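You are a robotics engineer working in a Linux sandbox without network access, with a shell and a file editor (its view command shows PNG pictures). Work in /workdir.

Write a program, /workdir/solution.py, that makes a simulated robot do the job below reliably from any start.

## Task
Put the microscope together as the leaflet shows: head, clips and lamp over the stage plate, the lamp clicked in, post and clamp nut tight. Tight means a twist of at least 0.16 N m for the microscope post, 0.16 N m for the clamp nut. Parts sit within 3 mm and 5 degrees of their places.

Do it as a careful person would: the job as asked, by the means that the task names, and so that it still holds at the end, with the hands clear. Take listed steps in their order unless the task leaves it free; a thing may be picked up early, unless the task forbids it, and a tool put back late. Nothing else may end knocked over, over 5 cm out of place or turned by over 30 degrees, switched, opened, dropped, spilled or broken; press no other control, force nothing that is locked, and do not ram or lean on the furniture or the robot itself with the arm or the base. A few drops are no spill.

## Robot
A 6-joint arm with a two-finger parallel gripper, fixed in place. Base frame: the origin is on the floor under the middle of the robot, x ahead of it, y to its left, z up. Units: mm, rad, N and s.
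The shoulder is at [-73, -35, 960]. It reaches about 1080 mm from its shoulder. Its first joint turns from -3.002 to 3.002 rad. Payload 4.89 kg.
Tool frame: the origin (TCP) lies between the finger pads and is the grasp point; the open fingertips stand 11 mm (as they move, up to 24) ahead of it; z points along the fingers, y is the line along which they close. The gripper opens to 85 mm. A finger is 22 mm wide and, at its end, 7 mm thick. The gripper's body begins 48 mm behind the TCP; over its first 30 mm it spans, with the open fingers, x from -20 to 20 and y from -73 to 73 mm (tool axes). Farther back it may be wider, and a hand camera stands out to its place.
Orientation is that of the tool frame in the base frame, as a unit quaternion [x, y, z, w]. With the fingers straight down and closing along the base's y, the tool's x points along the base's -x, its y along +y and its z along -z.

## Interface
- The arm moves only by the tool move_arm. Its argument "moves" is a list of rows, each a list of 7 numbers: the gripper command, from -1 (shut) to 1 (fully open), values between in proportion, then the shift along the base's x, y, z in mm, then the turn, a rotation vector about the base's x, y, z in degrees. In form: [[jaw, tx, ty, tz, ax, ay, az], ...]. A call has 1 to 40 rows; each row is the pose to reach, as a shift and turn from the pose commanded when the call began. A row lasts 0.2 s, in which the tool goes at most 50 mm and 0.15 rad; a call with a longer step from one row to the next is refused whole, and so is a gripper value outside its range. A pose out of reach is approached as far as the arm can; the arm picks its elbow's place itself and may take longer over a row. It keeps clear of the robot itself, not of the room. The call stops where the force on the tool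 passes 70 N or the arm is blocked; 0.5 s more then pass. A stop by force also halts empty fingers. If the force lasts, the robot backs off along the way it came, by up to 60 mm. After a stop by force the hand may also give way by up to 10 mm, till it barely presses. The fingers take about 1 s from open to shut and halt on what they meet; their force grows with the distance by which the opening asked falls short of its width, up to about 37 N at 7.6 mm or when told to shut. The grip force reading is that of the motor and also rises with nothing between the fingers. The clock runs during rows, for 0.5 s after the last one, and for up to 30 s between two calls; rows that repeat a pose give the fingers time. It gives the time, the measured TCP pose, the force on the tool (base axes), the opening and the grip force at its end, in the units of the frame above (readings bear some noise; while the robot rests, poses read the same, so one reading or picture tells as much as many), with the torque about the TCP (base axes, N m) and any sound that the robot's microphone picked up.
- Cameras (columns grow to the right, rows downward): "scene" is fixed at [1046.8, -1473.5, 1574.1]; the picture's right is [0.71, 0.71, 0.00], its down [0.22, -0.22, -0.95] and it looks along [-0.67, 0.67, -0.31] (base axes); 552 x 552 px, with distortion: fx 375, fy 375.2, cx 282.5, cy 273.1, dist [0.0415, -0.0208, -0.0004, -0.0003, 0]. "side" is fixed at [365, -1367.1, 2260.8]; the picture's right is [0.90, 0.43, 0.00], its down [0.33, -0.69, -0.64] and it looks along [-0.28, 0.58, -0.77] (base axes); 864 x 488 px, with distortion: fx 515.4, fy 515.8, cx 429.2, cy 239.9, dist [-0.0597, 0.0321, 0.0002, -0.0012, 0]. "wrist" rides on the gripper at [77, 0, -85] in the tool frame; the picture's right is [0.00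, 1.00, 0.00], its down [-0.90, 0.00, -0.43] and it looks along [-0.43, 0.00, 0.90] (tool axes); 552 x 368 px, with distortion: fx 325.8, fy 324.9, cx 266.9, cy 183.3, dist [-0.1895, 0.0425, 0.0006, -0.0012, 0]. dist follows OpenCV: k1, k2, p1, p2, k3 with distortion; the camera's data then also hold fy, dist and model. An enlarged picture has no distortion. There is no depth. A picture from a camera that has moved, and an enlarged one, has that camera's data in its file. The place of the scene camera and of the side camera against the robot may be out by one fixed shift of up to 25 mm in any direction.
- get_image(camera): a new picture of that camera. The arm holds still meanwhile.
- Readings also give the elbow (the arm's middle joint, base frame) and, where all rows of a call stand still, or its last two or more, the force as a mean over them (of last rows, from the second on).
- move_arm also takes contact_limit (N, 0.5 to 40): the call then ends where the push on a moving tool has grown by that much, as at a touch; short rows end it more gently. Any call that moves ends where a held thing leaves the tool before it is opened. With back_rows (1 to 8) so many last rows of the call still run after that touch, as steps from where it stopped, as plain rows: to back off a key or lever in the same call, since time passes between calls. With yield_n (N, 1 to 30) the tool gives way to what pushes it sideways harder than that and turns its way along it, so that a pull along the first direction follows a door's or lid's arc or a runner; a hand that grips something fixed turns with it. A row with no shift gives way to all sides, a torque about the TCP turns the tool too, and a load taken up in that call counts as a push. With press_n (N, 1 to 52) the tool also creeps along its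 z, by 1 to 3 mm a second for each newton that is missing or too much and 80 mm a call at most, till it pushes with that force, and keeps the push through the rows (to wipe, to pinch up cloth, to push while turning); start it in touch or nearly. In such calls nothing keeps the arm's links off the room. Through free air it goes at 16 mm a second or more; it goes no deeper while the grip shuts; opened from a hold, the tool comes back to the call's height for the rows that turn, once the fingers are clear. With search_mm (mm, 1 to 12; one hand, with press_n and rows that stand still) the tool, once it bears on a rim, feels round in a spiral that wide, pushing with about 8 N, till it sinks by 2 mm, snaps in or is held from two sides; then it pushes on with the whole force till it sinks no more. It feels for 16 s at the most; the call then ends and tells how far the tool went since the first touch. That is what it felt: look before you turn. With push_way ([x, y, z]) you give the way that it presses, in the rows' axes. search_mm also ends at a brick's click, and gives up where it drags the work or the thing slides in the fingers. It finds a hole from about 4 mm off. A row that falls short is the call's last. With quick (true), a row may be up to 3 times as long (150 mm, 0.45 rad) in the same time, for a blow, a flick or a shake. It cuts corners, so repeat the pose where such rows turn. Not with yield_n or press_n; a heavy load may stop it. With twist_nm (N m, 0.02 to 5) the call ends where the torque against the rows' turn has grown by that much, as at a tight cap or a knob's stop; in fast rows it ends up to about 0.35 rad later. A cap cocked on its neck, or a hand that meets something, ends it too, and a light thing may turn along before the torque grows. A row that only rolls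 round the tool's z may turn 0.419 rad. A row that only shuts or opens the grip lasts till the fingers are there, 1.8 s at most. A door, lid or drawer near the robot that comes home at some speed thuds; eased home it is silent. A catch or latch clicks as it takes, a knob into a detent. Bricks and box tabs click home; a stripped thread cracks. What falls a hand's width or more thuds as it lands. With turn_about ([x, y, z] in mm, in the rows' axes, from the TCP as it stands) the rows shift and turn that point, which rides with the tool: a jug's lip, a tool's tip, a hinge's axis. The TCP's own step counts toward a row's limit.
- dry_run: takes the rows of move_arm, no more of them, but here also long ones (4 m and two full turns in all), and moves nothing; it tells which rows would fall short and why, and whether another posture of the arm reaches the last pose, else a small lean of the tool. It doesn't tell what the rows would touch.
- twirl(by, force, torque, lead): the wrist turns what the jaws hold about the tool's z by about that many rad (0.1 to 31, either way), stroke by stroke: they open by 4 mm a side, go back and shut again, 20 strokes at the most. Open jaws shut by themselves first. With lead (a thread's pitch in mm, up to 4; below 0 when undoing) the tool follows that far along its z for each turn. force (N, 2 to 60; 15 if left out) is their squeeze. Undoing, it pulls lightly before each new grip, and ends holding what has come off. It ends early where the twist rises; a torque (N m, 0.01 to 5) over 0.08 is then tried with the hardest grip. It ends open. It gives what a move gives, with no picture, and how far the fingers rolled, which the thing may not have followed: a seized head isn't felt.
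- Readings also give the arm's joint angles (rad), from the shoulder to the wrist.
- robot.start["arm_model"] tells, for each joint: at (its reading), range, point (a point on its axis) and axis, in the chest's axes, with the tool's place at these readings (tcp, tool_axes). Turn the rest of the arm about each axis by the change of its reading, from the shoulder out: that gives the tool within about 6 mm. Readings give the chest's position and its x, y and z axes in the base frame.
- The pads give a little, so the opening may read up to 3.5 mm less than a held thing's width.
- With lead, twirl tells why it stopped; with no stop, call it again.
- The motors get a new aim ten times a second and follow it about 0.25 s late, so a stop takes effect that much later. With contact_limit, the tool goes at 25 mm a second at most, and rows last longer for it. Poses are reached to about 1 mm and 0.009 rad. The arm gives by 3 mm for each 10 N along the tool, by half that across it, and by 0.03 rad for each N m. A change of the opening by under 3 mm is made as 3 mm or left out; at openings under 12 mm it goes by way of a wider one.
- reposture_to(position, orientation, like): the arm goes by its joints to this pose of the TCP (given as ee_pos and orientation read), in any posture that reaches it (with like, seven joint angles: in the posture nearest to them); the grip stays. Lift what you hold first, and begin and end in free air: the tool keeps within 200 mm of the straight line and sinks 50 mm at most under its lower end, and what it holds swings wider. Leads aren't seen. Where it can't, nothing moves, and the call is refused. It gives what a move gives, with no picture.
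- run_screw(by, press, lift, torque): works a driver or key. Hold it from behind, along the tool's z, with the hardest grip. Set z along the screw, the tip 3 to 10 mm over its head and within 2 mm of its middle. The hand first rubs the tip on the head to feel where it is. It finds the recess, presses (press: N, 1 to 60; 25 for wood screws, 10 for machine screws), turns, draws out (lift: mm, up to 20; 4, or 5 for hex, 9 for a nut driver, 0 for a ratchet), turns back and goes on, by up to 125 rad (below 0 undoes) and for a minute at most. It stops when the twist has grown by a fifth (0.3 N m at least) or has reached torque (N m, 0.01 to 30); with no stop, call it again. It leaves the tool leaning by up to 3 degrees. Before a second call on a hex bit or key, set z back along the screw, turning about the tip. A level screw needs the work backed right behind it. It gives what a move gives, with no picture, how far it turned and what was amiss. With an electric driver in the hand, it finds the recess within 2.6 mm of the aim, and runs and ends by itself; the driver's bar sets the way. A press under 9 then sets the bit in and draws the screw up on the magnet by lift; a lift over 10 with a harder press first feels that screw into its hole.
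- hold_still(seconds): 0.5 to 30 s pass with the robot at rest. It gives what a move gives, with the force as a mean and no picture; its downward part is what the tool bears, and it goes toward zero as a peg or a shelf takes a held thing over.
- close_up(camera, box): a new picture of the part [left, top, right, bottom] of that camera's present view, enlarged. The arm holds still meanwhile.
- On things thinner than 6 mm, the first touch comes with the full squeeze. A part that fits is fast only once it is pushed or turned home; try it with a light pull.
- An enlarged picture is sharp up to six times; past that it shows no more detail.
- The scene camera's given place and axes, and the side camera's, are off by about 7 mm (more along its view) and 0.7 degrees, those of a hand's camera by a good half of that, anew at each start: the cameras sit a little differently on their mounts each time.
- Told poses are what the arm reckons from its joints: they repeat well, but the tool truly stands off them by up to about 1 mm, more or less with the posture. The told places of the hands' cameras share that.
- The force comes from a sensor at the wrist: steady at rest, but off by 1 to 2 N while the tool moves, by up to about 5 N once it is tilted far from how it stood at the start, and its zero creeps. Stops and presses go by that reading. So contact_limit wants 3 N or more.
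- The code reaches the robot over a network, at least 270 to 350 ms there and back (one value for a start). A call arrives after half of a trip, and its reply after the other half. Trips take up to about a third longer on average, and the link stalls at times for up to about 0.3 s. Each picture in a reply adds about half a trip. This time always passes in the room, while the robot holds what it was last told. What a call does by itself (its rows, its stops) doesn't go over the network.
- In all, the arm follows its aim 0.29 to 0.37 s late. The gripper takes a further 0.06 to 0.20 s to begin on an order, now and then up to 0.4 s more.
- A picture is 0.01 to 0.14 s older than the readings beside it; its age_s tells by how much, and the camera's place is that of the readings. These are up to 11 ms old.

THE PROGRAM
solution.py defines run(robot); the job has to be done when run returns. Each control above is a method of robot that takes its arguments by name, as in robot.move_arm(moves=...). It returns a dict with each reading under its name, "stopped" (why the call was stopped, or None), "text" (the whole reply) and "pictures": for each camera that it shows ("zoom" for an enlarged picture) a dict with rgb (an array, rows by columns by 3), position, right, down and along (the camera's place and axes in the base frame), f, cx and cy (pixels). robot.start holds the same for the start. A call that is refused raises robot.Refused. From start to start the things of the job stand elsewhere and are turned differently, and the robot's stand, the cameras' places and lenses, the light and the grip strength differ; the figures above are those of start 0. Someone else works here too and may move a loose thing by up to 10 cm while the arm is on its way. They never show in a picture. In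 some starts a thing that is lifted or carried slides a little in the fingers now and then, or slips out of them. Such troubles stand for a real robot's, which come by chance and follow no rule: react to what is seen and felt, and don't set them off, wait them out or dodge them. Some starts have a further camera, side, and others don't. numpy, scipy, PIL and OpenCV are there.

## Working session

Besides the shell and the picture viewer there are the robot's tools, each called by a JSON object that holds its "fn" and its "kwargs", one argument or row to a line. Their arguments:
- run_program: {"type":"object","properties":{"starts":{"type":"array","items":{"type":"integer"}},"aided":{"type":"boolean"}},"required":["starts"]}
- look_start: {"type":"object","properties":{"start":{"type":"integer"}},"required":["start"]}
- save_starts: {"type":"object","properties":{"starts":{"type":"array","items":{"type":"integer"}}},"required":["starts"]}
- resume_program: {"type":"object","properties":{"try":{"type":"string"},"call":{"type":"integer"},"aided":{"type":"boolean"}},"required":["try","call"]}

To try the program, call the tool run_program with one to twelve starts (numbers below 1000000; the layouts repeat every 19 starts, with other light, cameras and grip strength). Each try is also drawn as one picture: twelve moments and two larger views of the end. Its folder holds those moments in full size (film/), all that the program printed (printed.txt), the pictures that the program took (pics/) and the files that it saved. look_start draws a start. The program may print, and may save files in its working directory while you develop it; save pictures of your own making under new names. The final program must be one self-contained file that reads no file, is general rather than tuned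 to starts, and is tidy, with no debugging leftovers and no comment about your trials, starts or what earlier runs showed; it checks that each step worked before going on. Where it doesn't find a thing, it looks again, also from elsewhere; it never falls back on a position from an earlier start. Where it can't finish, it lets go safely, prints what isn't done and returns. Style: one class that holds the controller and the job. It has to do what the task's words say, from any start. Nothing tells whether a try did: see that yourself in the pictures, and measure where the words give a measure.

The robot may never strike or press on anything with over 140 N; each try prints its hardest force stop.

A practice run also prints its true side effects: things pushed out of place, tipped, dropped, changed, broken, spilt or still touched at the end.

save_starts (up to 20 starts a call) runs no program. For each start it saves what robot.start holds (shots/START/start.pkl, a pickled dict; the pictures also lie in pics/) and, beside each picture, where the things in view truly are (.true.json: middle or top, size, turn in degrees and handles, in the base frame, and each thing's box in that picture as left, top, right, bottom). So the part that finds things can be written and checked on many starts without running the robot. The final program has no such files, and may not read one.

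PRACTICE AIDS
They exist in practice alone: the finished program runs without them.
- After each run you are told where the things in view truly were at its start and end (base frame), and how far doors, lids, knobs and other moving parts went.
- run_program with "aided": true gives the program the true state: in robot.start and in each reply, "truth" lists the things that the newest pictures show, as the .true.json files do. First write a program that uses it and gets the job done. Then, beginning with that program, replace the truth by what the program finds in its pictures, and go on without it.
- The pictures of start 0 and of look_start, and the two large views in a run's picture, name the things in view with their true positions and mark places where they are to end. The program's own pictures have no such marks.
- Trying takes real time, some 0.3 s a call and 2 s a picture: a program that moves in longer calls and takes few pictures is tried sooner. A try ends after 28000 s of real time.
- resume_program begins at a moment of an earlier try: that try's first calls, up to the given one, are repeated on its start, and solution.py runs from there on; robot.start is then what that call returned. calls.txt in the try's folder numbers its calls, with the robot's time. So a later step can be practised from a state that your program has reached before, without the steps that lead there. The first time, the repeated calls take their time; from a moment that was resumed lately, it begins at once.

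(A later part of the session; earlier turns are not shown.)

View /workdir/pics/m1.png

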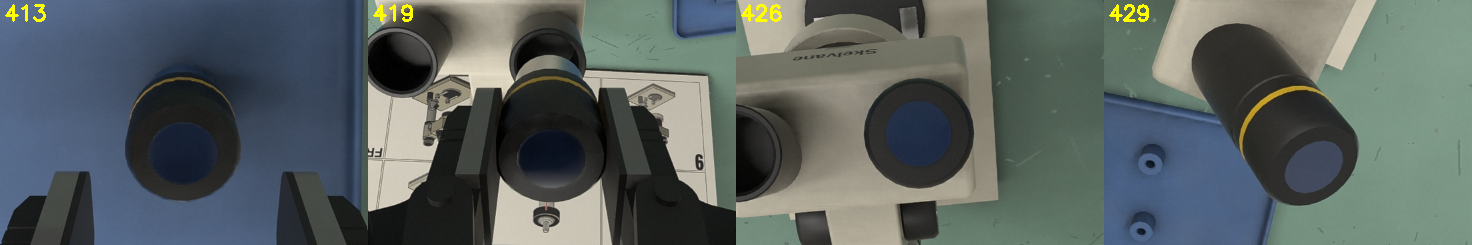

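```bash
cd /workdir/dev; ls; wc -l geo.py parts.py ctl_*.py; cat ctl_5.py
```

```text
a1.py
a10.py
a11.py
a12.py
a13.py
a14.py
a15.py
a16.py
a17.py
a18.py
a19.py
a2.py
a20.py
a21.py
a22.py
a23.py
a24.py
a25.py
a26.py
a27.py
a28.py
a28b.py
a29.py
a3.py
a30.py
a31.py
a32.py
a33.py
a34.py
a35.py
a36.py
a37.py
a38.py
a39.py
a4.py
a40.py
a41.py
a5.py
a6.py
a7.py
a8.py
a9.py
bak
bak5
bak6
bak7
bak8
base.py
cal2.pkl
core.py
ctl_1.py
ctl_2.py
ctl_3.py
ctl_4.py
ctl_5.py
dbg.py
ds.sh
e1.py
e2.py
e3.py
ed.py
f1.py
f2.py
f3.py
f4.py
f5.py
fails.py
final.py
geo.py
lg.sh
mk.sh
mont.py
o1.txt
o2.txt
p1.py
parts.py
pr.sh
r0.py
r1.py
r10.py
r11.py
r2.py
r3.py
r4.py
r5.py
r6.py
r7.py
r7a.py
r8.py
r8a.py
r9.py
sm.sh
t.py
things0.pkl
things1.pkl
things11.pkl
things15.pkl
things16.pkl
things3.pkl
things5.pkl
things6.pkl
things7.pkl
things9.pkl
tools.py
tw.sh
vw.py
  334 geo.py
  209 parts.py
  176 ctl_1.py
  101 ctl_2.py
  249 ctl_3.py
  306 ctl_4.py
  338 ctl_5.py
 1713 total

    # ---------------------------------------------------------------- handling

    def portrait(self, kind, T):
        return self.picture(apply(T, MIDDLES[kind]), RADII[kind] + 8)

    def in_hand(self, enough):
        """The held part's pose in the tool as a picture shows it, and how much of its outline was seen."""
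        kind = kind_of(self.held)
        view = self.portrait(kind, self.tool @ self.grasp)
        pads = pose((tip(self.width) - 6) * Z)
        sag = -self.tool[2, :3] * [1, 0, 1]
        others = self.shapes_near(self.tool[:3, 3], 130, [self.held])
        best = (self.grasp, -1.0)
        for slide, turn in itertools.product((0, 4, 8, 13, -4, 19), (0, 10, -10, 22, -22, 40, -40)):
            guess = self.tool @ pose(slide * sag) @ pads @ pose(R=rot(Y, turn)) @ inv(pads) @ self.grasp
            T, support = fit(SHAPES[kind], guess, [view], others, slack=(3, 0.3, 3, 0.7, 7, 2), axes=self.tool[:3, :3],
                             pivot=apply(inv(self.grasp), pads[:3, 3]), wobble=0.01)[:2]
            if support > best[1] + 0.03:
                best = (inv(self.tool) @ T, support)
            if best[1] > enough:
                break
        return best

    def check_grasp(self):
        """Looks whether the held part has slid in the fingers, and allows for that."""
        before, support_before = self.seen_grasp
        now, support = self.in_hand(support_before - 0.12)
        distance, angle = apart(kind_of(self.held), now, before)
        self.note('grasp', self.held, support, now, before)
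        if support < 0.3:
            raise Trouble('it does not lie in the fingers as it should')
        if distance > 1.2 or angle > 2.5:
            self.grasp, self.seen_grasp = now @ inv(before) @ self.grasp, (now, support)

    def pick(self, move):
        """Grips a part, after a last look at it from just before the fingers."""
        name, kind = move['name'], kind_of(move['name'])
        self.set_jaws(move['width'] + 2 * move['take_play'])
        start = self.backed(move['take'] @ move['G'])
        self.travel(start)
        view = self.portrait(kind, move['take'])
        T, support = self.refine(name, move['take'], [view], (1.5, 1, 0.6, 0.4))
        self.note('before', name, support, T)
        blockers = self.shapes_near(self.middle(name), 110, [name])
        in_sight = np.mean(cast(blockers, view['T'][:3, 3], self.cloud(name)[::10])[0] > 0.99) > 0.6
        if in_sight and (support < 0.4 or apart(kind, T, move['take'])[0] > 4.5):
            raise Trouble('it has been moved')
        T = self.refine(name, move['take'], self.views[name] + [view], (1, 0.6, 0.4, 0.3))[0]
        grip = pose(apply(T, MIDDLES[kind]) - apply(move['take'], MIDDLES[kind])) @ move['take'] @ move['G']
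        self.move(grip, step=10, contact_limit=6)
        self.note('down', name, 0, self.tool, grip)
        if np.linalg.norm(self.tool[:3, 3] - grip[:3, 3]) > 2.5:
            self.move(start, step=10)
            raise Trouble('the fingers met something on their way to it')
        self.set_jaws(0)
        least = move['width'] - 4 if move['firm'] else 0.25 * move['width']
        if not least < self.width < move['width'] + (2 if move['aim'] == 'goal' else 5):
            self.release(move['width'] + 2 * move['take_play'])
            raise Trouble('the fingers did not close on it as they should')
        self.held, self.held_width, self.free_force = name, self.width, self.force
        self.grasp = pose(-Y * (inv(self.tool) @ grip)[1, 3]) @ inv(self.tool) @ T
        self.seen_grasp = self.in_hand(0.55)
        self.note('shut', name, self.seen_grasp[1], self.seen_grasp[0], self.grasp)
        if self.seen_grasp[1] < 0.5 or np.any(np.greater(apart(kind, self.seen_grasp[0], self.grasp), (2.5, 4))):
            self.seen_grasp = (self.grasp, 0.7)

    def lift(self, axis, height):
        if not self.move(pose(height * axis) @ self.tool, step=6, contact_limit=20):
            raise Trouble('it does not come free')

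    def release(self, width):
        """Takes the load off what is held, opens to this width and backs away."""
        if self.held:
            self.move(pose(0.2 * (self.force - self.free_force)) @ self.tool, settle=1)
            self.shift(self.held, self.tool @ self.grasp)
            self.held = None
        self.set_jaws(width)
        self.move(self.backed(self.tool), step=12)

    def left(self, place, axis):
        """How far the held part still is above this place."""
        return ((self.tool @ self.grasp)[:3, 3] - place[:3, 3]) @ axis

    def lower(self, place, axis, depth, short=0.0, base=None):
        """Brings the held part over place and down along axis till it is no more than short above it."""
        if base:
            in_base = inv(self.things[base]) @ place
        self.travel(pose((depth + 20) * axis) @ place @ inv(self.grasp))
        for search in (3, 5, 7):
            self.check_grasp()
            if base:
                if not self.base_stands(base):
                    raise Trouble(f'the {base} has been moved')
                place = self.things[base] @ in_base
            self.free_force = self.force
            end = place @ inv(self.grasp)
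            way = self.between(self.tool, pose((depth + 14) * axis) @ end, 5)
            self.follow(way + self.between(way[-1], pose(-(1 if base else 4) * axis) @ end, 5), contact_limit=5)
            self.note('touch', self.held, self.left(place, axis), self.tool @ self.grasp, place)
            if depth and self.left(place, axis) > short + (1.8 if short else 3):
                self.jolted = True
                self.press(axis, 8, search_mm=search)
                self.note('felt', self.held, self.left(place, axis), self.tool @ self.grasp, place)
            if self.left(place, axis) < short + (3 if depth else 6):
                return
            self.lift(axis, depth + 20 - self.left(place, axis))
        raise Trouble('it does not go into its place')

    def straighten(self, name):
        """Turns the held part in its seat till it points the right way; the head takes the arm round with it."""
        self.things[name] = self.tool @ self.grasp
        turn = about(self.things[name][:3, 3], self.askew(name))
        if name == 'head' and abs(error := self.askew('arm')) > 1:
            turn = about(self.things['arm'][:3, 3], error + np.copysign(HEAD_PLAY, error)) @ turn
        self.move(turn @ self.tool, step=1, turn=0.015)
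        self.note('turned', self.held, 0, self.tool @ self.grasp, self.goal(name))

    def click_in(self):
        for force in (26, 36):
            if 'lamp' not in self.fastened:
                self.press(Z, force)
                self.note('pressed', 'lamp', self.left(self.goal('lamp'), Z), self.tool @ self.grasp, self.goal('lamp'))

    def tighten(self, aim, width):
        """Turns what is between the jaws on in small steps, with the hardest grip; returns the highest twist felt."""
        zero, twist = self.reply['wrist_torque'][2], 0.0
        self.set_jaws(0)
        for count in range(26):
            self.move(self.tool @ pose(R=rot(Z, 2.7)), turn=0.03, settle=1)
            twist = max(twist, self.reply['wrist_torque'][2] - zero)
            self.note('twist', self.held, self.reply['wrist_torque'][2] - zero, None)
            if twist > aim or count > 7 and twist < SNUG:
                break
        self.set_jaws(width)
        return twist

    def spin(self, by, attempt=0):
        """Twirls what is between the jaws down its thread with a light grip; True once it is snug."""
        squeeze, twist = 12 + 4 * attempt, SNUG + 0.025 * attempt
        self.command(self.robot.twirl, by=min(by, 31), force=squeeze, torque=twist, lead=PITCH)
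        self.jaw = self.width / 42.5 - 1
        self.note('twirl', 'thread', 0, None)
        return 'torque asked' in self.reply['text']

    def run_nut_down(self, centred, width):
        """Spins the nut nearly home and eases it on, so that it doesn't jerk the arm round; True once it is snug."""
        left = NUT_RUN
        for _ in range(6):
            if self.spin(left):
                return True
            left -= abs(self.reply['fingers rolled'])
            if left < 0.2:
                break
        self.move(pose(self.tool[:3, 3], centred[:3, :3] @ rot(Z, -50)))
        self.set_jaws(0)
        snug = not self.move(self.tool @ pose(R=rot(Z, 120)), turn=0.04, twist_nm=SNUG)
        self.set_jaws(width)
        self.note('twirl', 'eased', snug, None)
        return snug

    def screw_in(self, name, width):
        """Spins a part that stands on its thread down with a light grip, and then tightens it."""
        T = self.things[name] = self.tool @ self.grasp
        self.held = None
        centred = pose([*T[:2, 3], self.tool[2, 3]], swing(self.tool[:3, 2], -Z) @ self.tool[:3, :3])
        if np.linalg.norm((centred - self.tool)[:3, 3]) > 2 or self.tool[2, 2] > -np.cos(np.radians(2)):
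            self.set_jaws(width)
            self.move(centred, step=3)
        snug, attempt = name == 'nut' and self.run_nut_down(centred, width), 0
        for _ in range(9):
            if snug or self.spin(31, attempt):
                self.move(pose(self.tool[:3, 3], centred[:3, :3]))
                if self.tighten(TIGHT[name], width) > ENOUGH:
                    self.fastened.add(name)
                    break
                snug, attempt = False, attempt + 1
        self.things[name] = pose([*T[:2, 3], self.goal(name)[2, 3]], self.goal(name)[:3, :3])

    def flip(self, start):
        """Rights a clip that hangs leaf down in the fingers by drawing the leaf's tip over the tray."""
        self.travel(pose(12 * Z) @ start @ inv(self.grasp))
        self.check_grasp()
        knob = 6 * Z
        flat = start[:3, :3] @ rot(X, -FLIP_ANGLE)
        first = start @ inv(self.grasp)
        upright = turn_between(pose(), pose(R=swing(first[:3, 2], -Z)))
        stops = [first]
        for angle in np.linspace(FLIP_ANGLE, 16, 18):
            height = -((CLOUDS['clip'] - knob) @ rot(X, angle).T)[:, 2].min()
            drawn = 56 * (np.cos(np.radians(angle)) - np.cos(np.radians(FLIP_ANGLE)))
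            centre = np.r_[(apply(start, knob) + drawn * flat[:, 1])[:2], self.floor + 3.5 + height]
            R = rotvec(upright * np.clip((48 - angle) / 28, 0, 1)) @ first[:3, :3]
            stops.append(pose(centre, R) @ pose(-apply(self.grasp, knob)))
        self.free_force = self.force
        way = [T for a, b in zip([self.tool] + stops, stops) for T in self.between(a, b, 5, 0.07)]
        self.follow(way, contact_limit=18)
        self.note('flipped', self.held, 0, self.tool, stops[-1])
        self.grasp = inv(self.tool) @ pose(centre, flat @ rot(X, 16)) @ pose(-knob)

    # ---------------------------------------------------------------- the job

    def carry(self, move, engaged):
        """Lifts the part just gripped and brings it to where the move puts it."""
        name, aim = move['name'], move['aim']
        base, _, depth = STEPS[name]
        self.lift(self.goal(name)[:3, 2] if engaged else Z, depth + 10 if engaged else 18)
        if aim == 'goal':
            place = pose(-PLATE_DROP * Z * (name == 'plate')) @ move['put']
            self.lower(place, place[:3, 2], depth, SHORT.get(name, 0), base)
        elif aim == 'flip':
            self.flip(move['put'])
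        else:
            self.lower(move['put'], Z, depth * (aim == 'holder'))

    def advance(self, wanted):
        """Makes the next move toward fitting a part; returns the name of the part that was handled."""
        if wanted == 'arm' and 'head' in self.done:
            wanted = 'head'
            self.locate(wanted)
        move = self.plan(wanted, pose(PLATE_DROP * Z * (wanted == 'plate')) @ self.goal(wanted))
        name = move['name']
        engaged = self.engaged(name)
        in_seat = move['aim'] == 'goal' and (engaged if name in FASTENED else self.seated(name))
        width = move['width'] + 2 * move['put_play']
        self.note('plan', move)
        try:
            self.pick(move)
            if not in_seat:
                self.carry(move, engaged)
            elif name not in SCREWED:
                self.straighten(name)
        except Trouble:
            self.failed_grips.append(move['take'] @ move['G'])
            self.put_back(move, in_seat)
            raise
        try:
            if name == 'lamp' and in_seat:
                self.click_in()
            elif name in SCREWED and move['aim'] == 'goal':
                self.screw_in(name, width)
        finally:
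            self.release(width)
        return name

    def set_down(self):
        """Lowers what is held till something bears it."""
        self.free_force = self.force
        self.move(pose(-Z * (self.tool[2, 3] - self.floor)) @ self.tool, step=5, contact_limit=5)

    def put_back(self, move, in_seat):
        """Sets what is still held down where it was taken from, or failing that below the hand."""
        if self.held and not in_seat:
            with contextlib.suppress(Trouble):
                self.travel(pose(35 * Z) @ move['take'] @ inv(self.grasp))
            if self.held:
                self.set_down()
        if self.held:
            self.release(move['width'] + 2 * move['take_play'])

    def install(self, name):
        """Works on one step of the leaflet till pictures show it done; returns the counts of moves and mishaps."""
        moves = mishaps = 0
        self.failed_grips = []
        reviewed = name not in self.things or self.engaged(name)
        while moves < 14 and mishaps < 10:
            try:
                if not reviewed:
                    reviewed = True
                    self.review(name)
                if self.jolted:
                    self.check_foot()
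                self.locate(name)
                if self.sits(name):
                    self.done.append(name)
                    return moves, mishaps
                if self.engaged(name) and (name in self.fastened or name not in FASTENED):
                    self.corrections[name] = min(3, self.corrections[name] + 1)
                if STEPS[name][0] != 'foot':
                    self.measure(STEPS[name][0])
                handled = self.advance(name)
                moves += 1
                if handled != name:
                    self.locate(handled)
            except Trouble as trouble:
                print(f'{name}: {trouble}')
                self.jolted = True
                mishaps += trouble.weight
        raise Trouble(f'the {name} could not be fitted')

    def find_work(self):
        for _ in range(3):
            foot = self.search_foot()
            if foot is not None:
                self.things['foot'] = foot
                if self.calibrate():
                    self.survey()
                    return
                self.camera_error = pose()
        raise Trouble('the microscope foot cannot be found')

    def assemble(self):
        """Takes the leaflet's steps in their order, and goes back to any that an inspection calls into doubt."""
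        fitted = set()
        for _ in range(4 * len(STEPS)):
            name = next((name for name in STEPS if name not in self.done), None)
            if name is None:
                return
            self.note('step', name)
            try:
                moves, mishaps = self.install(name)
            except Trouble:
                if not (name in fitted and name in self.things and self.engaged(name)):
                    raise
                self.doubtful.append(name)
                self.done.append(name)
                continue
            fitted.add(name)
            if moves and name in ('nut', 'head') and 'arm' in self.done:
                self.done.remove('arm')
            if mishaps or moves and (name == 'nut' or 'head' in self.done and name != 'eyepiece 1'):
                self.inspect()
        raise Trouble('the parts do not stay in their places')

    def run(self):
        try:
            if not self.things:
                self.find_work()
            self.assemble()
        except Trouble as trouble:
            print(f'Stopped: {trouble}.')
        with contextlib.suppress(Trouble):
            if self.held:
                self.set_down()
                self.release(self.width + 12)
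            self.move(self.raised(self.tool, self.floor + 350))
        undone = [name for name in STEPS if name not in self.done or name in self.doubtful]
        print(f'Not done: {", ".join(undone)}.' if undone else 'The microscope is assembled.')
```

```bash
cd /workdir/dev; cat ctl_3.py
```

```text
    def cloud(self, name):
        return apply(self.things[name], CLOUDS[kind_of(name)])

    def middle(self, name):
        return apply(self.things[name], MIDDLES[kind_of(name)])

    def shapes_near(self, centre, radius, without=()):
        return [s for name, T in self.things.items() if name not in without and name not in TRAYS
                and np.linalg.norm(self.cloud(name) - centre, axis=1).min() < radius
                for s in placed(SHAPES[kind_of(name)], T)]

    def covered(self, view, names):
        """The pixels of a view that these things take up."""
        height, width = view['image'].shape[:2]
        mask = np.zeros((height, width), bool)
        for name in names:
            u, v = np.round(project(view, self.cloud(name))).astype(int).T
            inside = (u >= 0) & (u < width) & (v >= 0) & (v < height)
            mask[v[inside], u[inside]] = True
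        return ndimage.binary_dilation(mask, iterations=int(2 * view['f'] / (view['T'][2, 3] - self.floor)) + 1)

    def classify(self, view, name):
        """Marks how dark, light or just colourless each pixel is; those of other known parts are left open."""
        image = view['image'] / self.white
        grey = image.mean(axis=2)
        stage = ['plate'] if 'plate' in self.done and name != 'plate' else []
        bare_foot = self.covered(view, ['foot']) & (grey > 0.55) & (image[..., 2] < 0.95 * image[..., 0])
        bare_stage = self.covered(view, stage) & (grey < 0.5)
        tint = (image[..., 1] - image[..., 0]) / (grey + 0.05)
        plain = np.clip((0.125 - tint) / 0.06, 0, 1) * ~(bare_foot | bare_stage)
        dark = plain * np.clip((0.66 - grey) / 0.15, 0, 1)
        alike = 0.65 * (bare_foot if name in ('arm', 'head') else bare_stage * (kind_of(name) not in ('clip', 'post')))
        px = view['f'] / (view['T'][2, 3] - self.floor)
        maps = {OTHER: np.maximum(alike, ndimage.grey_closing(plain, int(20 * px))), CHROME: plain, STRAY_DARK: dark,
                DARK: dark + alike * bare_stage, LIGHT: alike * bare_foot + plain * np.clip((grey - 0.32) / 0.12, 0, 1)}
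        known = self.covered(view, [other for other in self.things if other in STEPS and other not in [name] + stage])
        known[[0, -1]] = known[:, [0, -1]] = True
        view['classes'] = {colour: np.where(known, np.nan, ndimage.maximum_filter(value, 3)).astype(np.float32)
                           for colour, value in maps.items()}

    def refine(self, name, T, views, reaches=(3, 2, 1.2, 0.7, 0.4, 0.3)):
        """Fits a part's pose to the views; returns it and the share of its outline seen (0 if it can't lie there)."""
        kind = kind_of(name)
        others = self.shapes_near(apply(T, MIDDLES[kind]), 110, [name])
        on_floor = abs(T[2, 2]) > 0.9998 and T[2, 3] < self.floor + 14
        tilt = 10 if kind in ('clip', 'lamp') else 0.2 if on_floor else 5
        slack, axes = (5, 5, 4, tilt, tilt, 10), np.eye(3)
        if kind == 'clip' and abs(T[2, 2]) < 0.02:
            slack, axes = (5, 5, 5, 10, 0.2, 10), T[:3, :3]
        T, support = fit(SHAPES[kind], T, views, others, reaches, slack, axes, pivot=MIDDLES[kind])[:2]
        x, y, z = apply(inv(self.things['foot']) @ T, CLOUDS[kind]).T
        sunk = np.mean((z < -27) | (z < -7) & (np.abs(x) < 57) & (np.abs(y) < 82))
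        return T, support * (sunk < 0.1)

    def areas_at(self, views, centre, size):
        """The levels on which a part near centre may lie: the bench or a tray, and the foot."""
        foot = self.things['foot']
        levels = [self.floor + 3]
        if np.all(np.abs(apply(inv(foot), centre)[:2]) < np.array([60, 85]) + size / 2):
            levels.append(self.floor + 22)
        return [(views, pose([*centre[:2], z], foot[:3, :3]), (size, size)) for z in levels]

    def recognise(self, name, areas, rests):
        """Searches areas (views, pose, size) for a part in these rests; returns its likeliest pose and a score."""
        kind = kind_of(name)
        guesses = []
        for views, area, size in areas:
            for view in views:
                self.classify(view, name)
            guesses += [(*guess, views) for guess in sweep(views, SHAPES[kind], rests, area, size)
                        if apply(inv(self.things['foot']), guess[1][:3, 3])[1] < LEAFLET_DISTANCE - 10]
        best, tried, rough = (None, 0.0), [], rests is not RESTS[kind]
        for colours, T, views in sorted(guesses, key=lambda guess: -guess[0]):
            if len(tried) == (40 if rough else 12) or colours < best[1]:
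                break
            if not any(np.all(np.less(apart(kind, T, U), (6, 12 if rough else 25))) for U in tried):
                tried.append(T)
                if rough:
                    T = self.refine(name, T, views, (7, 5, 4))[0]
                T, edges = self.refine(name, T, views)
                if colours * edges > best[1]:
                    best = (T, colours * edges)
        return best

    # ---------------------------------------------------------------- keeping track of the parts

    def goal(self, name):
        base, place, _ = STEPS[name]
        allowance = ARM_DRAG * (name == 'arm' and 'nut' not in self.fastened)
        return self.things[base] @ place @ pose(R=rot(Z, allowance))

    def engaged(self, name):
        """Whether a part is on or in its seat, though perhaps not yet home."""
        base, _, depth = STEPS[name]
        if base not in self.things:
            return False
        T = inv(self.goal(name)) @ self.things[name]
        return np.hypot(*T[:2, 3]) < 5 and -4 < T[2, 3] < depth + 4 and T[2, 2] > 0.96

    def loose(self):
        return [name for name in self.things if name in STEPS and name not in self.done and not self.engaged(name)]

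    def seated(self, name):
        """Whether a part is down in its seat, whichever way it points."""
        T = inv(self.goal(name)) @ self.things[name]
        leeway = 1 + 0.2 * self.corrections[name]
        aside, slope = (1.8, 2.8) if name == 'plate' and not self.done[1:] else (5, 9)
        errors = np.hypot(*T[:2, 3]) / aside, abs(T[2, 3]) / 2.3, tilt_of(T) / slope
        return self.engaged(name) and max(errors) < leeway

    def askew(self, name):
        """The turn in degrees about the upright that would make a part point the right way."""
        return np.degrees(turn_between(self.things[name], self.goal(name))[2])

    def sits(self, name):
        """Whether a part is seated, fastened if it has to be, and points the right way."""
        if not self.seated(name) or name in FASTENED and name not in self.fastened:
            return False
        limit = {'arm': 1.4 if 'head' in self.done else 0.9, 'lamp': 3.5 if 'post' in self.done else 2}.get(name, 2)
        return kind_of(name) in ROUND or abs(self.askew(name)) < limit * (1 + 0.3 * self.corrections[name])

    def measure(self, name):
        """Fits a part's pose to new pictures from close by; False if it is not where it was taken to be."""
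        kind, start, engaged = kind_of(name), self.things[name], self.engaged(name)
        views = self.views[name] = self.look(self.cloud(name), 2, 220, [name])
        best = self.refine(name, start, views)

        def consider(T, *reaches):
            nonlocal best
            if T is not None:
                T, support = self.refine(name, T, views, *reaches)
                best = (T, support) if support > best[1] + 0.02 else best

        if engaged:
            goal = self.goal(name)
            consider(pose(goal[:3, 3], swing(start[:3, 2], goal[:3, 2]) @ start[:3, :3]), (1.2, 0.7, 0.4, 0.3))
        for turn in sorted(range(-180, 180, 3), key=abs)[1:] if engaged and kind not in ROUND else ():
            if best[1] > (0.75 if abs(turn) < 10 else 0.6 if abs(turn) < 30 else 0.5):
                break
            consider(start @ pose(R=rot(Z, turn)))
        if best[1] < (0.5 if engaged else 0.8):
            consider(self.recognise(name, self.areas_at(views, self.middle(name), 48), RESTS[kind])[0])
        if best[1] < (0.7 if self.failed_grips and not engaged else 0.52):
            views += self.look(apply(pose(self.middle(name)), [[-50, -50, -10], [50, 50, 20]]), 3, 260, [name])
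            best = self.refine(name, best[0], views)
            for rests in (RESTS[kind], any_rests(kind)):
                consider(self.recognise(name, self.areas_at(views[2:], self.middle(name), 64), rests)[0])
        if kind == 'nut' and not engaged and tilt_of(best[0]) < 10:
            overturned = best[0] @ pose(16.5 * Z, rot(X, 180))
            if fit(NUT_HOLE, overturned, views, reaches=(1.2, 0.6), slack=(1, 1, 1, 0.1, 0.1, 0.1))[1] > 0.25:
                best = (self.refine(name, overturned, views)[0], best[1])
        self.note('measure', name, best[1], best[0])
        if best[1] > 0.48:
            self.things[name] = best[0]
        return best[1] > 0.48

    def locate(self, name):
        """Finds a part's exact pose; if it is gone, searches from its last place outward."""
        if name in self.things:
            if self.measure(name):
                return
            self.last_seen[name] = self.middle(name)
            del self.things[name]
        foot = self.things['foot']
        near = self.last_seen.get(name, foot[:3, 3])
        base, _, depth = STEPS[name]
        if name != 'plate' and base in self.done + ['foot'] and (
                np.linalg.norm(near - self.goal(name)[:3, 3]) < RADII[kind_of(name)] + depth + 30):
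            self.things[name] = self.goal(name)
            if self.measure(name):
                return
            del self.things[name]
        tiles = apply(foot, list(itertools.product((0, -230, 230, -460, 460), (40, -110), [0])))
        for centre in [near] + sorted(tiles, key=lambda tile: np.linalg.norm(tile - near)):
            area = pose([*centre[:2], self.floor], foot[:3, :3])
            try:
                views = self.look(apply(area, [[-120, -110, 0], [120, 110, 40]]), 3, 420)
            except Trouble:
                continue
            T, score = self.recognise(name, self.areas_at(views, centre, 280), RESTS[kind_of(name)])
            self.note('search', name, score, T)
            if score > 0.13:
                self.things[name] = T
                if self.measure(name):
                    return
                del self.things[name]
        raise Trouble('it cannot be found', weight=3)

    def review(self, name):
        """Looks whether the loose parts round this one are still in their places, and finds those that aren't."""
        near = [other for other in self.loose()
                if other != name and np.linalg.norm(self.middle(other) - self.middle(name)) < 200]
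        if near:
            views = self.look(np.vstack([self.cloud(other) for other in near]), 1, 380, near)
            for other in near:
                T, support = self.refine(other, self.things[other], views, (2, 1.2, 0.7))
                if support < 0.4 or apart(kind_of(other), T, self.things[other])[0] > 6:
                    self.note('review', other, support, T)
                    self.locate(other)

    def inspect(self):
        """Looks over the assembly from several sides; a part that seems out of place counts as not done."""
        assembly = self.done + ['foot']
        views = self.look(np.vstack([self.cloud(name) for name in assembly]), 4, 280, assembly)
        self.check_foot(views)
        for name in [name for name in self.done if name not in self.doubtful]:
            T, support = self.refine(name, self.things[name], views)
            self.note('inspect', name, support, T)
            before, self.things[name] = self.things[name], T
            if support < 0.5 or not self.sits(name):
                self.done.remove(name)
            self.things[name] = before

    def shift(self, base, T):
        """Takes T as the pose of base, and lets the parts fitted to it go along."""
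        change = T @ inv(self.things[base])
        self.things[base] = T
        for name in self.done:
            if STEPS[name][0] == base:
                self.shift(name, change @ self.things[name])

    def base_stands(self, base):
        """Looks past the held part whether what it goes onto is still in its place."""
        view = self.picture(self.middle(base), RADII[base] + 10)
        view['hand'] += placed(SHAPES[kind_of(self.held)], self.tool @ self.grasp)
        others = self.shapes_near(self.things[base][:3, 3], 150, [base, self.held])
        T, support = max((fit(SHAPES[base], self.things[base], [view], others, (*wide, 2.5, 1.6, 1, 0.6, 0.4, 0.3),
                              (3, 3, 0.05, 0.02, 0.02, 2))[:2] for wide in ((), (7, 5, 4))), key=lambda found: found[1])
        self.note('base', base, support, T)
        if support > 0.6 and apart(base, T, self.things[base])[0] > 2.5:
            self.shift(base, T)
        return support > 0.35

    def check_foot(self, views=None):
        """Looks whether the foot still stands in its place, and finds it again if it does not."""
        others = self.shapes_near(self.middle('foot'), 150, ['foot'])
        views = views or self.look(self.cloud('foot'), 2, 380, self.done + ['foot'])
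        self.jolted = False
        guesses = [self.things['foot']] + [T for T in map(self.foot_in, views) if T is not None]
        for guess in guesses:
            guess = pose([*guess[:2, 3], self.floor + 22], guess[:3, :3])
            T, support = fit(SHAPES['foot'], guess, views, others, reaches=(8, 5, 3, 2, 1, 0.5),
                             slack=(9, 9, 0.05, 0.01, 0.01, 5))[:2]
            self.note('foot', 'foot', support, T)
            if support > 0.6:
                if np.any(np.greater(apart('foot', T, self.things['foot']), (1.0, 0.6))):
                    self.shift('foot', T)
                return
```

```bash
cd /workdir/runs/049_start213; ls; cat printed.txt; wc -l calls.txt; ls pics | grep png | wc -l; ls pics | grep png | tail -150 | tr '\n' ' '; sed -n 380,470p calls.txt | cut -c1-170
```

```text
calls.txt
film
film.png
pics
printed.txt
solution.py
arm: it does not come free
arm: it cannot be found
arm: the arm was stopped on its way
arm: it cannot be found
arm: it cannot be found
Stopped: the arm could not be fitted.
Not done: arm, head.
734 calls.txt
302
485_zoom.png 487_zoom.png 489_zoom.png 491_zoom.png 493_zoom.png 495_zoom.png 497_zoom.png 499_zoom.png 501_zoom.png 504_zoom.png 506_zoom.png 508_zoom.png 510_zoom.png 512_zoom.png 514_zoom.png 516_zoom.png 518_zoom.png 520_zoom.png 523_zoom.png 525_zoom.png 527_zoom.png 529_zoom.png 531_zoom.png 533_zoom.png 535_zoom.png 537_zoom.png 539_zoom.png 541_zoom.png 543_zoom.png 545_zoom.png 547_zoom.png 549_zoom.png 552_zoom.png 554_zoom.png 556_zoom.png 558_zoom.png 560_zoom.png 562_zoom.png 564_zoom.png 566_zoom.png 568_zoom.png 570_zoom.png 572_zoom.png 574_zoom.png 576_zoom.png 578_zoom.png 581_zoom.png 583_zoom.png 585_zoom.png 587_zoom.png 590_zoom.png 592_zoom.png 594_zoom.png 596_zoom.png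 598_zoom.png 600_zoom.png 602_zoom.png 604_zoom.png 607_zoom.png 609_zoom.png 611_zoom.png 613_zoom.png 615_zoom.png 617_zoom.png 619_zoom.png 621_zoom.png 623_zoom.png 625_zoom.png 628_zoom.png 630_zoom.png 632_zoom.png 634_zoom.png 636_zoom.png 638_zoom.png 640_zoom.png 642_zoom.png 644_zoom.png 646_zoom.png 648_zoom.png 651_zoom.png 653_zoom.png 655_zoom.png 657_zoom.png 659_zoom.png 661_zoom.png 663_zoom.png 665_zoom.png 667_zoom.png 669_zoom.png 671_zoom.png 673_zoom.png 675_zoom.png 677_zoom.png 679_zoom.png 681_zoom.png 683_zoom.png 685_zoom.png 688_zoom.png 690_zoom.png 692_zoom.png 694_zoom.png 696_zoom.png 698_zoom.png 700_zoom.png 702_zoom.png 704_zoom.png 706_zoom.png 708_zoom.png 710_zoom.png 712_zoom.png 714_zoom.png 716_zoom.png 719_zoom.png 721_zoom.png 723_zoom.png 725_zoom.png 727_zoom.png 729_zoom.png 731_zoom.png 733_zoom.png 735_zoom.png 737_zoom.png 739_zoom.png 741_zoom.png 743_zoom.png 745_zoom.png 747_zoom.png 749_zoom.png 751_zoom.png 754_zoom.png 756_zoom.png 758_zoom.png 760_zoom.png 762_zoom.png 764_zoom.png 766_zoom.png 768_zoom.png 770_zoom.png 772_zoom.png 774_zoom.png 776_zoom.png 778_zoom.png 780_zoom.png 782_zoom.png 784_zoom.png 786_zoom.png 788_zoom.png 790_zoom.png 792_zoom.png 794_zoom.png 380 1095.4 s close_up
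381 1100.2 s move_arm
382 1100.6 s close_up
383 1105.5 s move_arm
384 1105.9 s close_up
385 1112.3 s move_arm
386 1112.6 s close_up
387 1116.8 s move_arm
388 1117.1 s close_up
389 1119.5 s move_arm
390 1125.3 s move_arm
391 1125.6 s close_up
392 1128.9 s move_arm
393 1130.7 s move_arm
394 1131.1 s close_up
395 1133.4 s move_arm
396 1138.4 s move_arm
397 1138.7 s close_up
398 1139.3 s close_up
399 1142.0 s move_arm
400 1161.2 s move_arm
401 1162.5 s move_arm
402 1164.1 s move_arm
403 1166.3 s move_arm
404 1168.3 s move_arm
405 1168.7 s close_up
406 1173.8 s move_arm
407 1174.2 s close_up
408 1177.3 s move_arm
409 1177.6 s close_up
410 1181.7 s move_arm
411 1182.0 s close_up
412 1187.2 s move_arm
413 1187.6 s close_up
414 1192.5 s move_arm
415 1192.9 s close_up
416 1196.6 s move_arm
417 1197.0 s close_up
418 1200.3 s move_arm
419 1200.7 s close_up
420 1205.1 s move_arm
421 1205.5 s close_up
422 1213.0 s move_arm
423 1213.5 s close_up
424 1224.8 s move_arm
425 1229.4 s move_arm
426 1229.7 s close_up
427 1233.8 s move_arm
428 1235.5 s move_arm
429 1235.8 s close_up
430 1238.0 s move_arm
431 1240.2 s move_arm
432 1242.7 s move_arm
433 1245.7 s move_arm
434 1246.1 s close_up
435 1249.6 s move_arm
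436 1250.0 s close_up
437 1252.9 s move_arm
438 1253.2 s close_up
439 1257.4 s move_arm
440 1257.8 s close_up
441 1263.0 s move_arm
442 1263.4 s close_up
443 1269.5 s move_arm
444 1269.9 s close_up
445 1274.0 s move_arm
446 1274.4 s close_up
447 1280.1 s move_arm
448 1280.4 s close_up
449 1285.4 s move_arm
450 1285.7 s close_up
451 1290.7 s move_arm
452 1291.0 s close_up
453 1311.7 s move_arm
454 1312.0 s close_up
455 1317.1 s move_arm
456 1317.4 s close_up
457 1322.4 s move_arm
458 1322.7 s close_up
459 1330.6 s move_arm
460 1330.9 s close_up
461 1335.9 s move_arm
462 1336.3 s close_up
463 1339.5 s move_arm
464 1339.8 s close_up
465 1344.8 s move_arm
466 1345.2 s close_up
467 1350.1 s move_arm
468 1350.4 s close_up
469 1371.3 s move_arm
470 1371.7 s close_up
```

```bash
cd /workdir/dev; cat ctl_1.py; cat dbg.py; cat r0.py; cat mk.sh
```

```text
# -------------------------------------------------------------------- the robot

CAMERA_MOUNT = pose([77, 0, -85],
                    Rotation.from_matrix([[0, -0.9028, -0.43], [1, 0, 0], [0, -0.43, 0.9028]]).as_matrix())
DOWN = np.diag([-1.0, 1.0, -1.0])
BENCH_GUESS = 740.0
WRIST_RADIUS = 62.0
LEAFLET_DISTANCE = 160.0  # from the middle of the foot to the leaflet that stands behind it


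def tip(width):
    """How far the fingertips stand ahead of the TCP at this opening."""
    return 24.3 - 57.15 * (1 - np.sqrt(1 - ((width / 2 - 5.87) / 57.15) ** 2))


def hand_boxes(width):
    """The fingers, links, body and camera as boxes (low and high corners) in the tool frame."""
    h, t = width / 2, tip(width)
    side = np.array([[[-11, h, t - 7], [11, h + 8, t]], [[-11, h, t - 38], [11, h + 13, t - 7]],
                     [[-19, h, t - 60], [19, h + 32, t - 38]], [[-20, 0, -90], [20, max(h + 32, 68), -50]]])
    other = np.stack([side[:, 0], side[:, 1]], axis=1)
    other[:, :, 1] = -side[:, ::-1, 1]
    return np.vstack([side, other, [[[-52, -42, -150], [40, 42, -70]], [[40, -17, -125], [104, 17, -78]],
                                    [[-45, -45, -300], [45, 45, -150]]]])


class MicroscopeJob:
    """Controls the arm and assembles the microscope."""

    def __init__(self, robot):
        self.robot = robot
        model = robot.start['arm_model']
        points = np.array(model['point']) + robot.start['chest position']
        side = unit(model['axis'][1])
        flat = points - np.outer(points @ side, side)
        self.shoulder = points[0]
        self.side_offset = (points[6] - points[0]) @ side
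        self.upper_arm = np.linalg.norm(flat[3] - flat[1])
        self.forearm = np.linalg.norm(flat[4] - flat[3])
        tcp, axes = np.array(model['tcp']) + robot.start['chest position'], np.array(model['tool_axes'])
        self.hand_length = (tcp - points[5]) @ axes[2]
        self.wrist_length = (points[4] - points[6]) @ unit(model['axis'][5])
        self.roll_limit = model['range'][6][1]
        self.lens = robot.start['pictures']['wrist']
        self.camera_error = pose()
        self.jaw, self.held_width = 1.0, 0.0
        self.things, self.done, self.held, self.grasp = {}, [], None, pose()
        self.views, self.last_seen, self.fastened = {}, {}, set()
        self.corrections = dict.fromkeys(STEPS, 0)
        self.failed_grips, self.doubtful, self.jolted = [], [], False
        self.seen_grasp, self.free_force = (pose(), 0.0), np.zeros(3)
        self.floor, self.white = BENCH_GUESS, np.ones(3)
        self.take(robot.start)

    # ---------------------------------------------------------------- arm

    def take(self, reply):
        self.reply = reply
        self.tool = pose(reply['ee_pos'], Rotation.from_quat(reply['orientation']).as_matrix())
        self.force = np.array(reply['contact_force'], float)
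        self.width = float(reply['gripper_width'])

    def call(self, control, **arguments):
        try:
            return control(**arguments)
        except self.robot.Refused as refusal:
            raise Trouble(f'the robot refused a call ({refusal})') from None

    def command(self, control, **arguments):
        """Calls a control that moves the arm, and notices a click or a lost part."""
        self.take(self.call(control, **arguments))
        if self.held == 'lamp' and 'snap' in self.reply['text']:
            self.fastened.add('lamp')
        if self.held and ('left the tool' in self.reply['text']
                          or self.width < min(self.held_width - 3, 0.6 * self.held_width)):
            name, self.held = self.held, None
            self.last_seen[name] = apply(self.tool @ self.grasp, MIDDLES[kind_of(name)])
            del self.things[name]
            self.set_jaws(max(60, self.held_width + 10))
            raise Trouble('it slipped out of the fingers')

    def posture(self, T):
        """Elbow-up posture for the tool pose T: the angles that orient the tool, the wrist's
        joints and the reach to spare in mm (negative where T can't be taken)."""
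        z = T[:3, 2]
        wrist = T[:3, 3] - self.hand_length * z
        r = wrist - self.shoulder
        pan = np.arctan2(r[1], r[0]) - np.arcsin(min(1.0, self.side_offset / np.hypot(r[0], r[1])))
        out, side = np.array([np.cos(pan), np.sin(pan), 0]), np.array([-np.sin(pan), np.cos(pan), 0])
        axis = unit(np.cross(side, z))
        inner = wrist + self.wrist_length * axis
        span = np.hypot((inner - self.shoulder) @ out, inner[2] - self.shoulder[2])
        roll = np.arctan2(-axis @ T[:3, 1], axis @ T[:3, 0])
        angles = np.array([pan, np.arctan2(axis[2], -axis @ out), np.arccos(side @ z), roll])
        spare = min(self.upper_arm + self.forearm - 8 - span, span - 240, 300 * (self.roll_limit - 0.12 - abs(roll)))
        return angles, np.array([wrist, inner, inner - self.side_offset * side]), spare

    @staticmethod
    def orientation(angles):
        pan, pitch, yaw, roll = angles
        out, side = np.array([np.cos(pan), np.sin(pan), 0]), np.array([-np.sin(pan), np.cos(pan), 0])
        axis = -out * np.cos(pitch) + Z * np.sin(pitch)
        z = side * np.cos(yaw) + np.cross(axis, side) * np.sin(yaw)
        x = axis * np.cos(roll) + np.cross(z, axis) * np.sin(roll)
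        return np.c_[x, np.cross(z, x), z]

    def between(self, a, b, step=40.0, turn=0.13):
        """Poses from a (left out) to b on a straight line, turning the way the wrist's range allows."""
        qa, qb = self.posture(a)[0], self.posture(b)[0]
        n = int(max(1, np.ceil(np.linalg.norm(b[:3, 3] - a[:3, 3]) / step),
                    np.ceil(np.linalg.norm(turn_between(a, b)) / turn), np.ceil(abs(qb[3] - qa[3]) / turn)))
        while True:
            way = [pose(a[:3, 3] + (b[:3, 3] - a[:3, 3]) * k / n, self.orientation(qa + (qb - qa) * k / n))
                   for k in range(1, n + 1)]
            if max(np.linalg.norm(turn_between(p, q)) for p, q in zip([a] + way, way)) <= 1.1 * turn:
                return way
            n += 1 + n // 8

    def follow(self, way, settle=2, **options):
        """Runs through these tool poses; False if a call was stopped."""
        way = list(way) + [way[-1]] * settle
        origin = self.tool
        for first in range(0, len(way), 40):
            part = way[first:first + 40]
            rows = [[self.jaw, *(T[:3, 3] - origin[:3, 3]), *np.degrees(turn_between(origin, T))] for T in part]
            self.command(self.robot.move_arm, moves=[[float(v) for v in row] for row in rows], **options)
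            origin = part[-1]
            if self.reply['stopped'] or np.linalg.norm(self.tool[:3, 3] - origin[:3, 3]) > 15:
                return False
        return True

    def move(self, T, step=40.0, turn=0.13, **options):
        return self.follow(self.between(self.tool, T, step, turn), **options)

    def set_jaws(self, width):
        self.jaw = float(np.clip(width / 42.5 - 1, -1, 1))
        self.command(self.robot.move_arm, moves=[[self.jaw, 0, 0, 0, 0, 0, 0]] * 2)

    def press(self, axis, force, **options):
        """Pushes the held part against axis with this force."""
        rows = [[self.jaw, 0, 0, 0, 0, 0, 0]] * 8
        self.command(self.robot.move_arm, moves=rows, press_n=force, push_way=(-axis).tolist(), **options)

    def note(self, *a):
        pass

    # ---------------------------------------------------------------- pictures

    def picture(self, centre, radius):
        """An enlarged, undistorted wrist picture of the ball round centre."""
        lens = self.lens
        height, width = lens['rgb'].shape[:2]
        c = apply(inv(self.tool @ CAMERA_MOUNT @ self.camera_error), centre)
        xy = c[:2] / c[2]
        r2 = xy @ xy
        u, v = xy * (1 + lens['dist'][0] * r2 + lens['dist'][1] * r2 * r2) * lens['f'] + [lens['cx'], lens['cy']]
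        half = float(np.clip(lens['f'] * radius / c[2], height / 12, height / 2))
        wide = min(half * width / height, width / 2)
        u, v = np.clip(u, wide, width - wide), np.clip(v, half, height - half)
        window = [int(u - wide), int(v - half), int(u + wide), int(v + half)]
        return self.make_view(self.call(self.robot.close_up, camera='wrist', box=window)['pictures']['zoom'])

    def make_view(self, shot):
        told = self.tool @ CAMERA_MOUNT
        image = cv2.GaussianBlur(np.asarray(shot['rgb'], np.float32), (0, 0), 0.9)
        return dict(image=image, told=told, T=told @ self.camera_error, f=shot['f'],
                    c=np.array([shot['cx'], shot['cy']]),
                    hand=[box(low, high, DARK, self.tool) for low, high in hand_boxes(self.width)[:8]])

    def viewpoint(self, centre, distance, heading, slant):
        """Tool pose whose camera sees centre above the fingers, looking slant degrees off the vertical."""
        R = rot(Z, heading) @ rot(Y, 15 - slant) @ DOWN
        eye = centre - distance * (R @ rot(Y, -15) @ Z)
        return pose(eye - R @ CAMERA_MOUNT[:3, 3], R)


import pickle, os, glob, time
np.set_printoptions(suppress=True, precision=1, linewidth=220)
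_STD = ('time_s','ee_pos','orientation','contact_force','wrist_torque','gripper_width','grasp_force','joint angles','elbow','chest position','chest axes',"joints allow a turn about the tool's z of", 'truth', 'mean force')
_LOG = open('log.txt', 'w', buffering=1); _print = print
def print(*a):
    _print(*a, file=_LOG)
    if str(a[0]).startswith(('Not done', 'The micro', 'Stopped')): _print(*a)
class Count:
    def __init__(s, r): s.r = r; s.n = 0; s.start = r.start; s.Refused = r.Refused
    def __getattr__(s, k):
        f = getattr(s.r, k)
        def g(**kw):
            s.n += 1
            try: return f(**kw)
            except s.Refused as e:
                print(f'[{s.n}] REFUSED', k, e); raise
        return g
def rel(A, B):
    D = inv(A) @ B
    return f'{D[:3,3]} {np.degrees(turn_between(pose(), D))}'
class Dbg(MicroscopeJob):
    tag = ''
    def __init__(s, robot, state=None):
        robot = Count(robot)
        if state is None: super().__init__(robot)
        else:
            d = pickle.load(open(state, 'rb')); s.robot = robot; robot.n = d.pop('n'); reply = d.pop('reply')
            s.corrections = dict.fromkeys(STEPS, 0); s.failed_grips, s.doubtful, s.jolted = [], [], False; s.__dict__.update(d); s.views = {}; MicroscopeJob.take(s, reply)
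    def save(s, t):
        d = {k: v for k, v in s.__dict__.items() if k not in ('robot', 'views')}; d['n'] = s.robot.n; d['reply'] = {k: v for k, v in s.reply.items() if k != 'pictures'}
        pickle.dump(d, open(f's{s.robot.n:03d}.pkl', 'wb')); print(f'== [{s.robot.n}] t={s.reply["time_s"]:.0f} {t}')
    def make_view(s, shot):
        v = super().make_view(shot)
        pickle.dump(dict(pic=shot, p=s.tool[:3,3], R=s.tool[:3,:3], q=None, w=s.width, err=s.camera_error, things=dict(s.things), held=s.held, grasp=s.grasp, white=s.white, done=list(s.done), floor=s.floor), open(f'v{s.robot.n:03d}{s.tag}.pkl','wb'))
        return v
    def take(s, reply):
        super().take(reply)
        ex = [x for x in reply['text'].split('\n') if x.split(':')[0] not in _STD and 'changed by as much as was asked' not in x]
        if ex and getattr(s.robot, 'n', 0): print(f'   [{s.robot.n}] w={s.width} F={s.force}', ' | '.join(ex)[:300])
    def note(s, what, name, *a):
        n = s.robot.n
        if what == 'step': s.tag = '_' + name.replace(' ', ''); return s.save(name)
        if what == 'plan':
            g = name; lean = [np.degrees(np.arccos(min(1, -(P @ g['G'])[2,2]))) for P in (g['take'], g['put'])]
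            return print(f'[{n}] plan', g['name'], g['aim'], 'cost %.1f lean (%.0f %.0f) w %.0f held %.1f play %s %s' % (g['cost'], *lean, g['width'], .5*np.sum(g['strip'] < g['depth']-.7), g['take_play'], g['put_play']))
        v, T = a[:2]
        if T is None: return print(f'[{n}]', what, name, v)
        if len(a) > 2:
            ref = a[2]
            if what in ('grasp', 'shut'):
                m = MIDDLES[kind_of(name)]; txt = f'{apply(T, m) - apply(ref, m)} {np.degrees(turn_between(ref, T))} w={s.width}'
            else: txt = rel(ref, T) + f' F={s.force}'
        else:
            txt = (rel(s.things[name], T) if name in s.things else '') + f' at {apply(T, MIDDLES[kind_of(name)])} tilt {np.degrees(np.arccos(min(1, T[2,2]))):.0f}'
            if what == 'inspect' or what == 'measure' and s.engaged(name): txt = 'GOAL ' + rel(s.goal(name), T)
        print(f'[{n}] {what} {name} {v:.2f}', txt)


def run(robot):
    Dbg(robot).run()
cd /workdir/dev; cat geo.py parts.py ctl_*.py > core.py; cat core.py "$@" > ../solution.py
```

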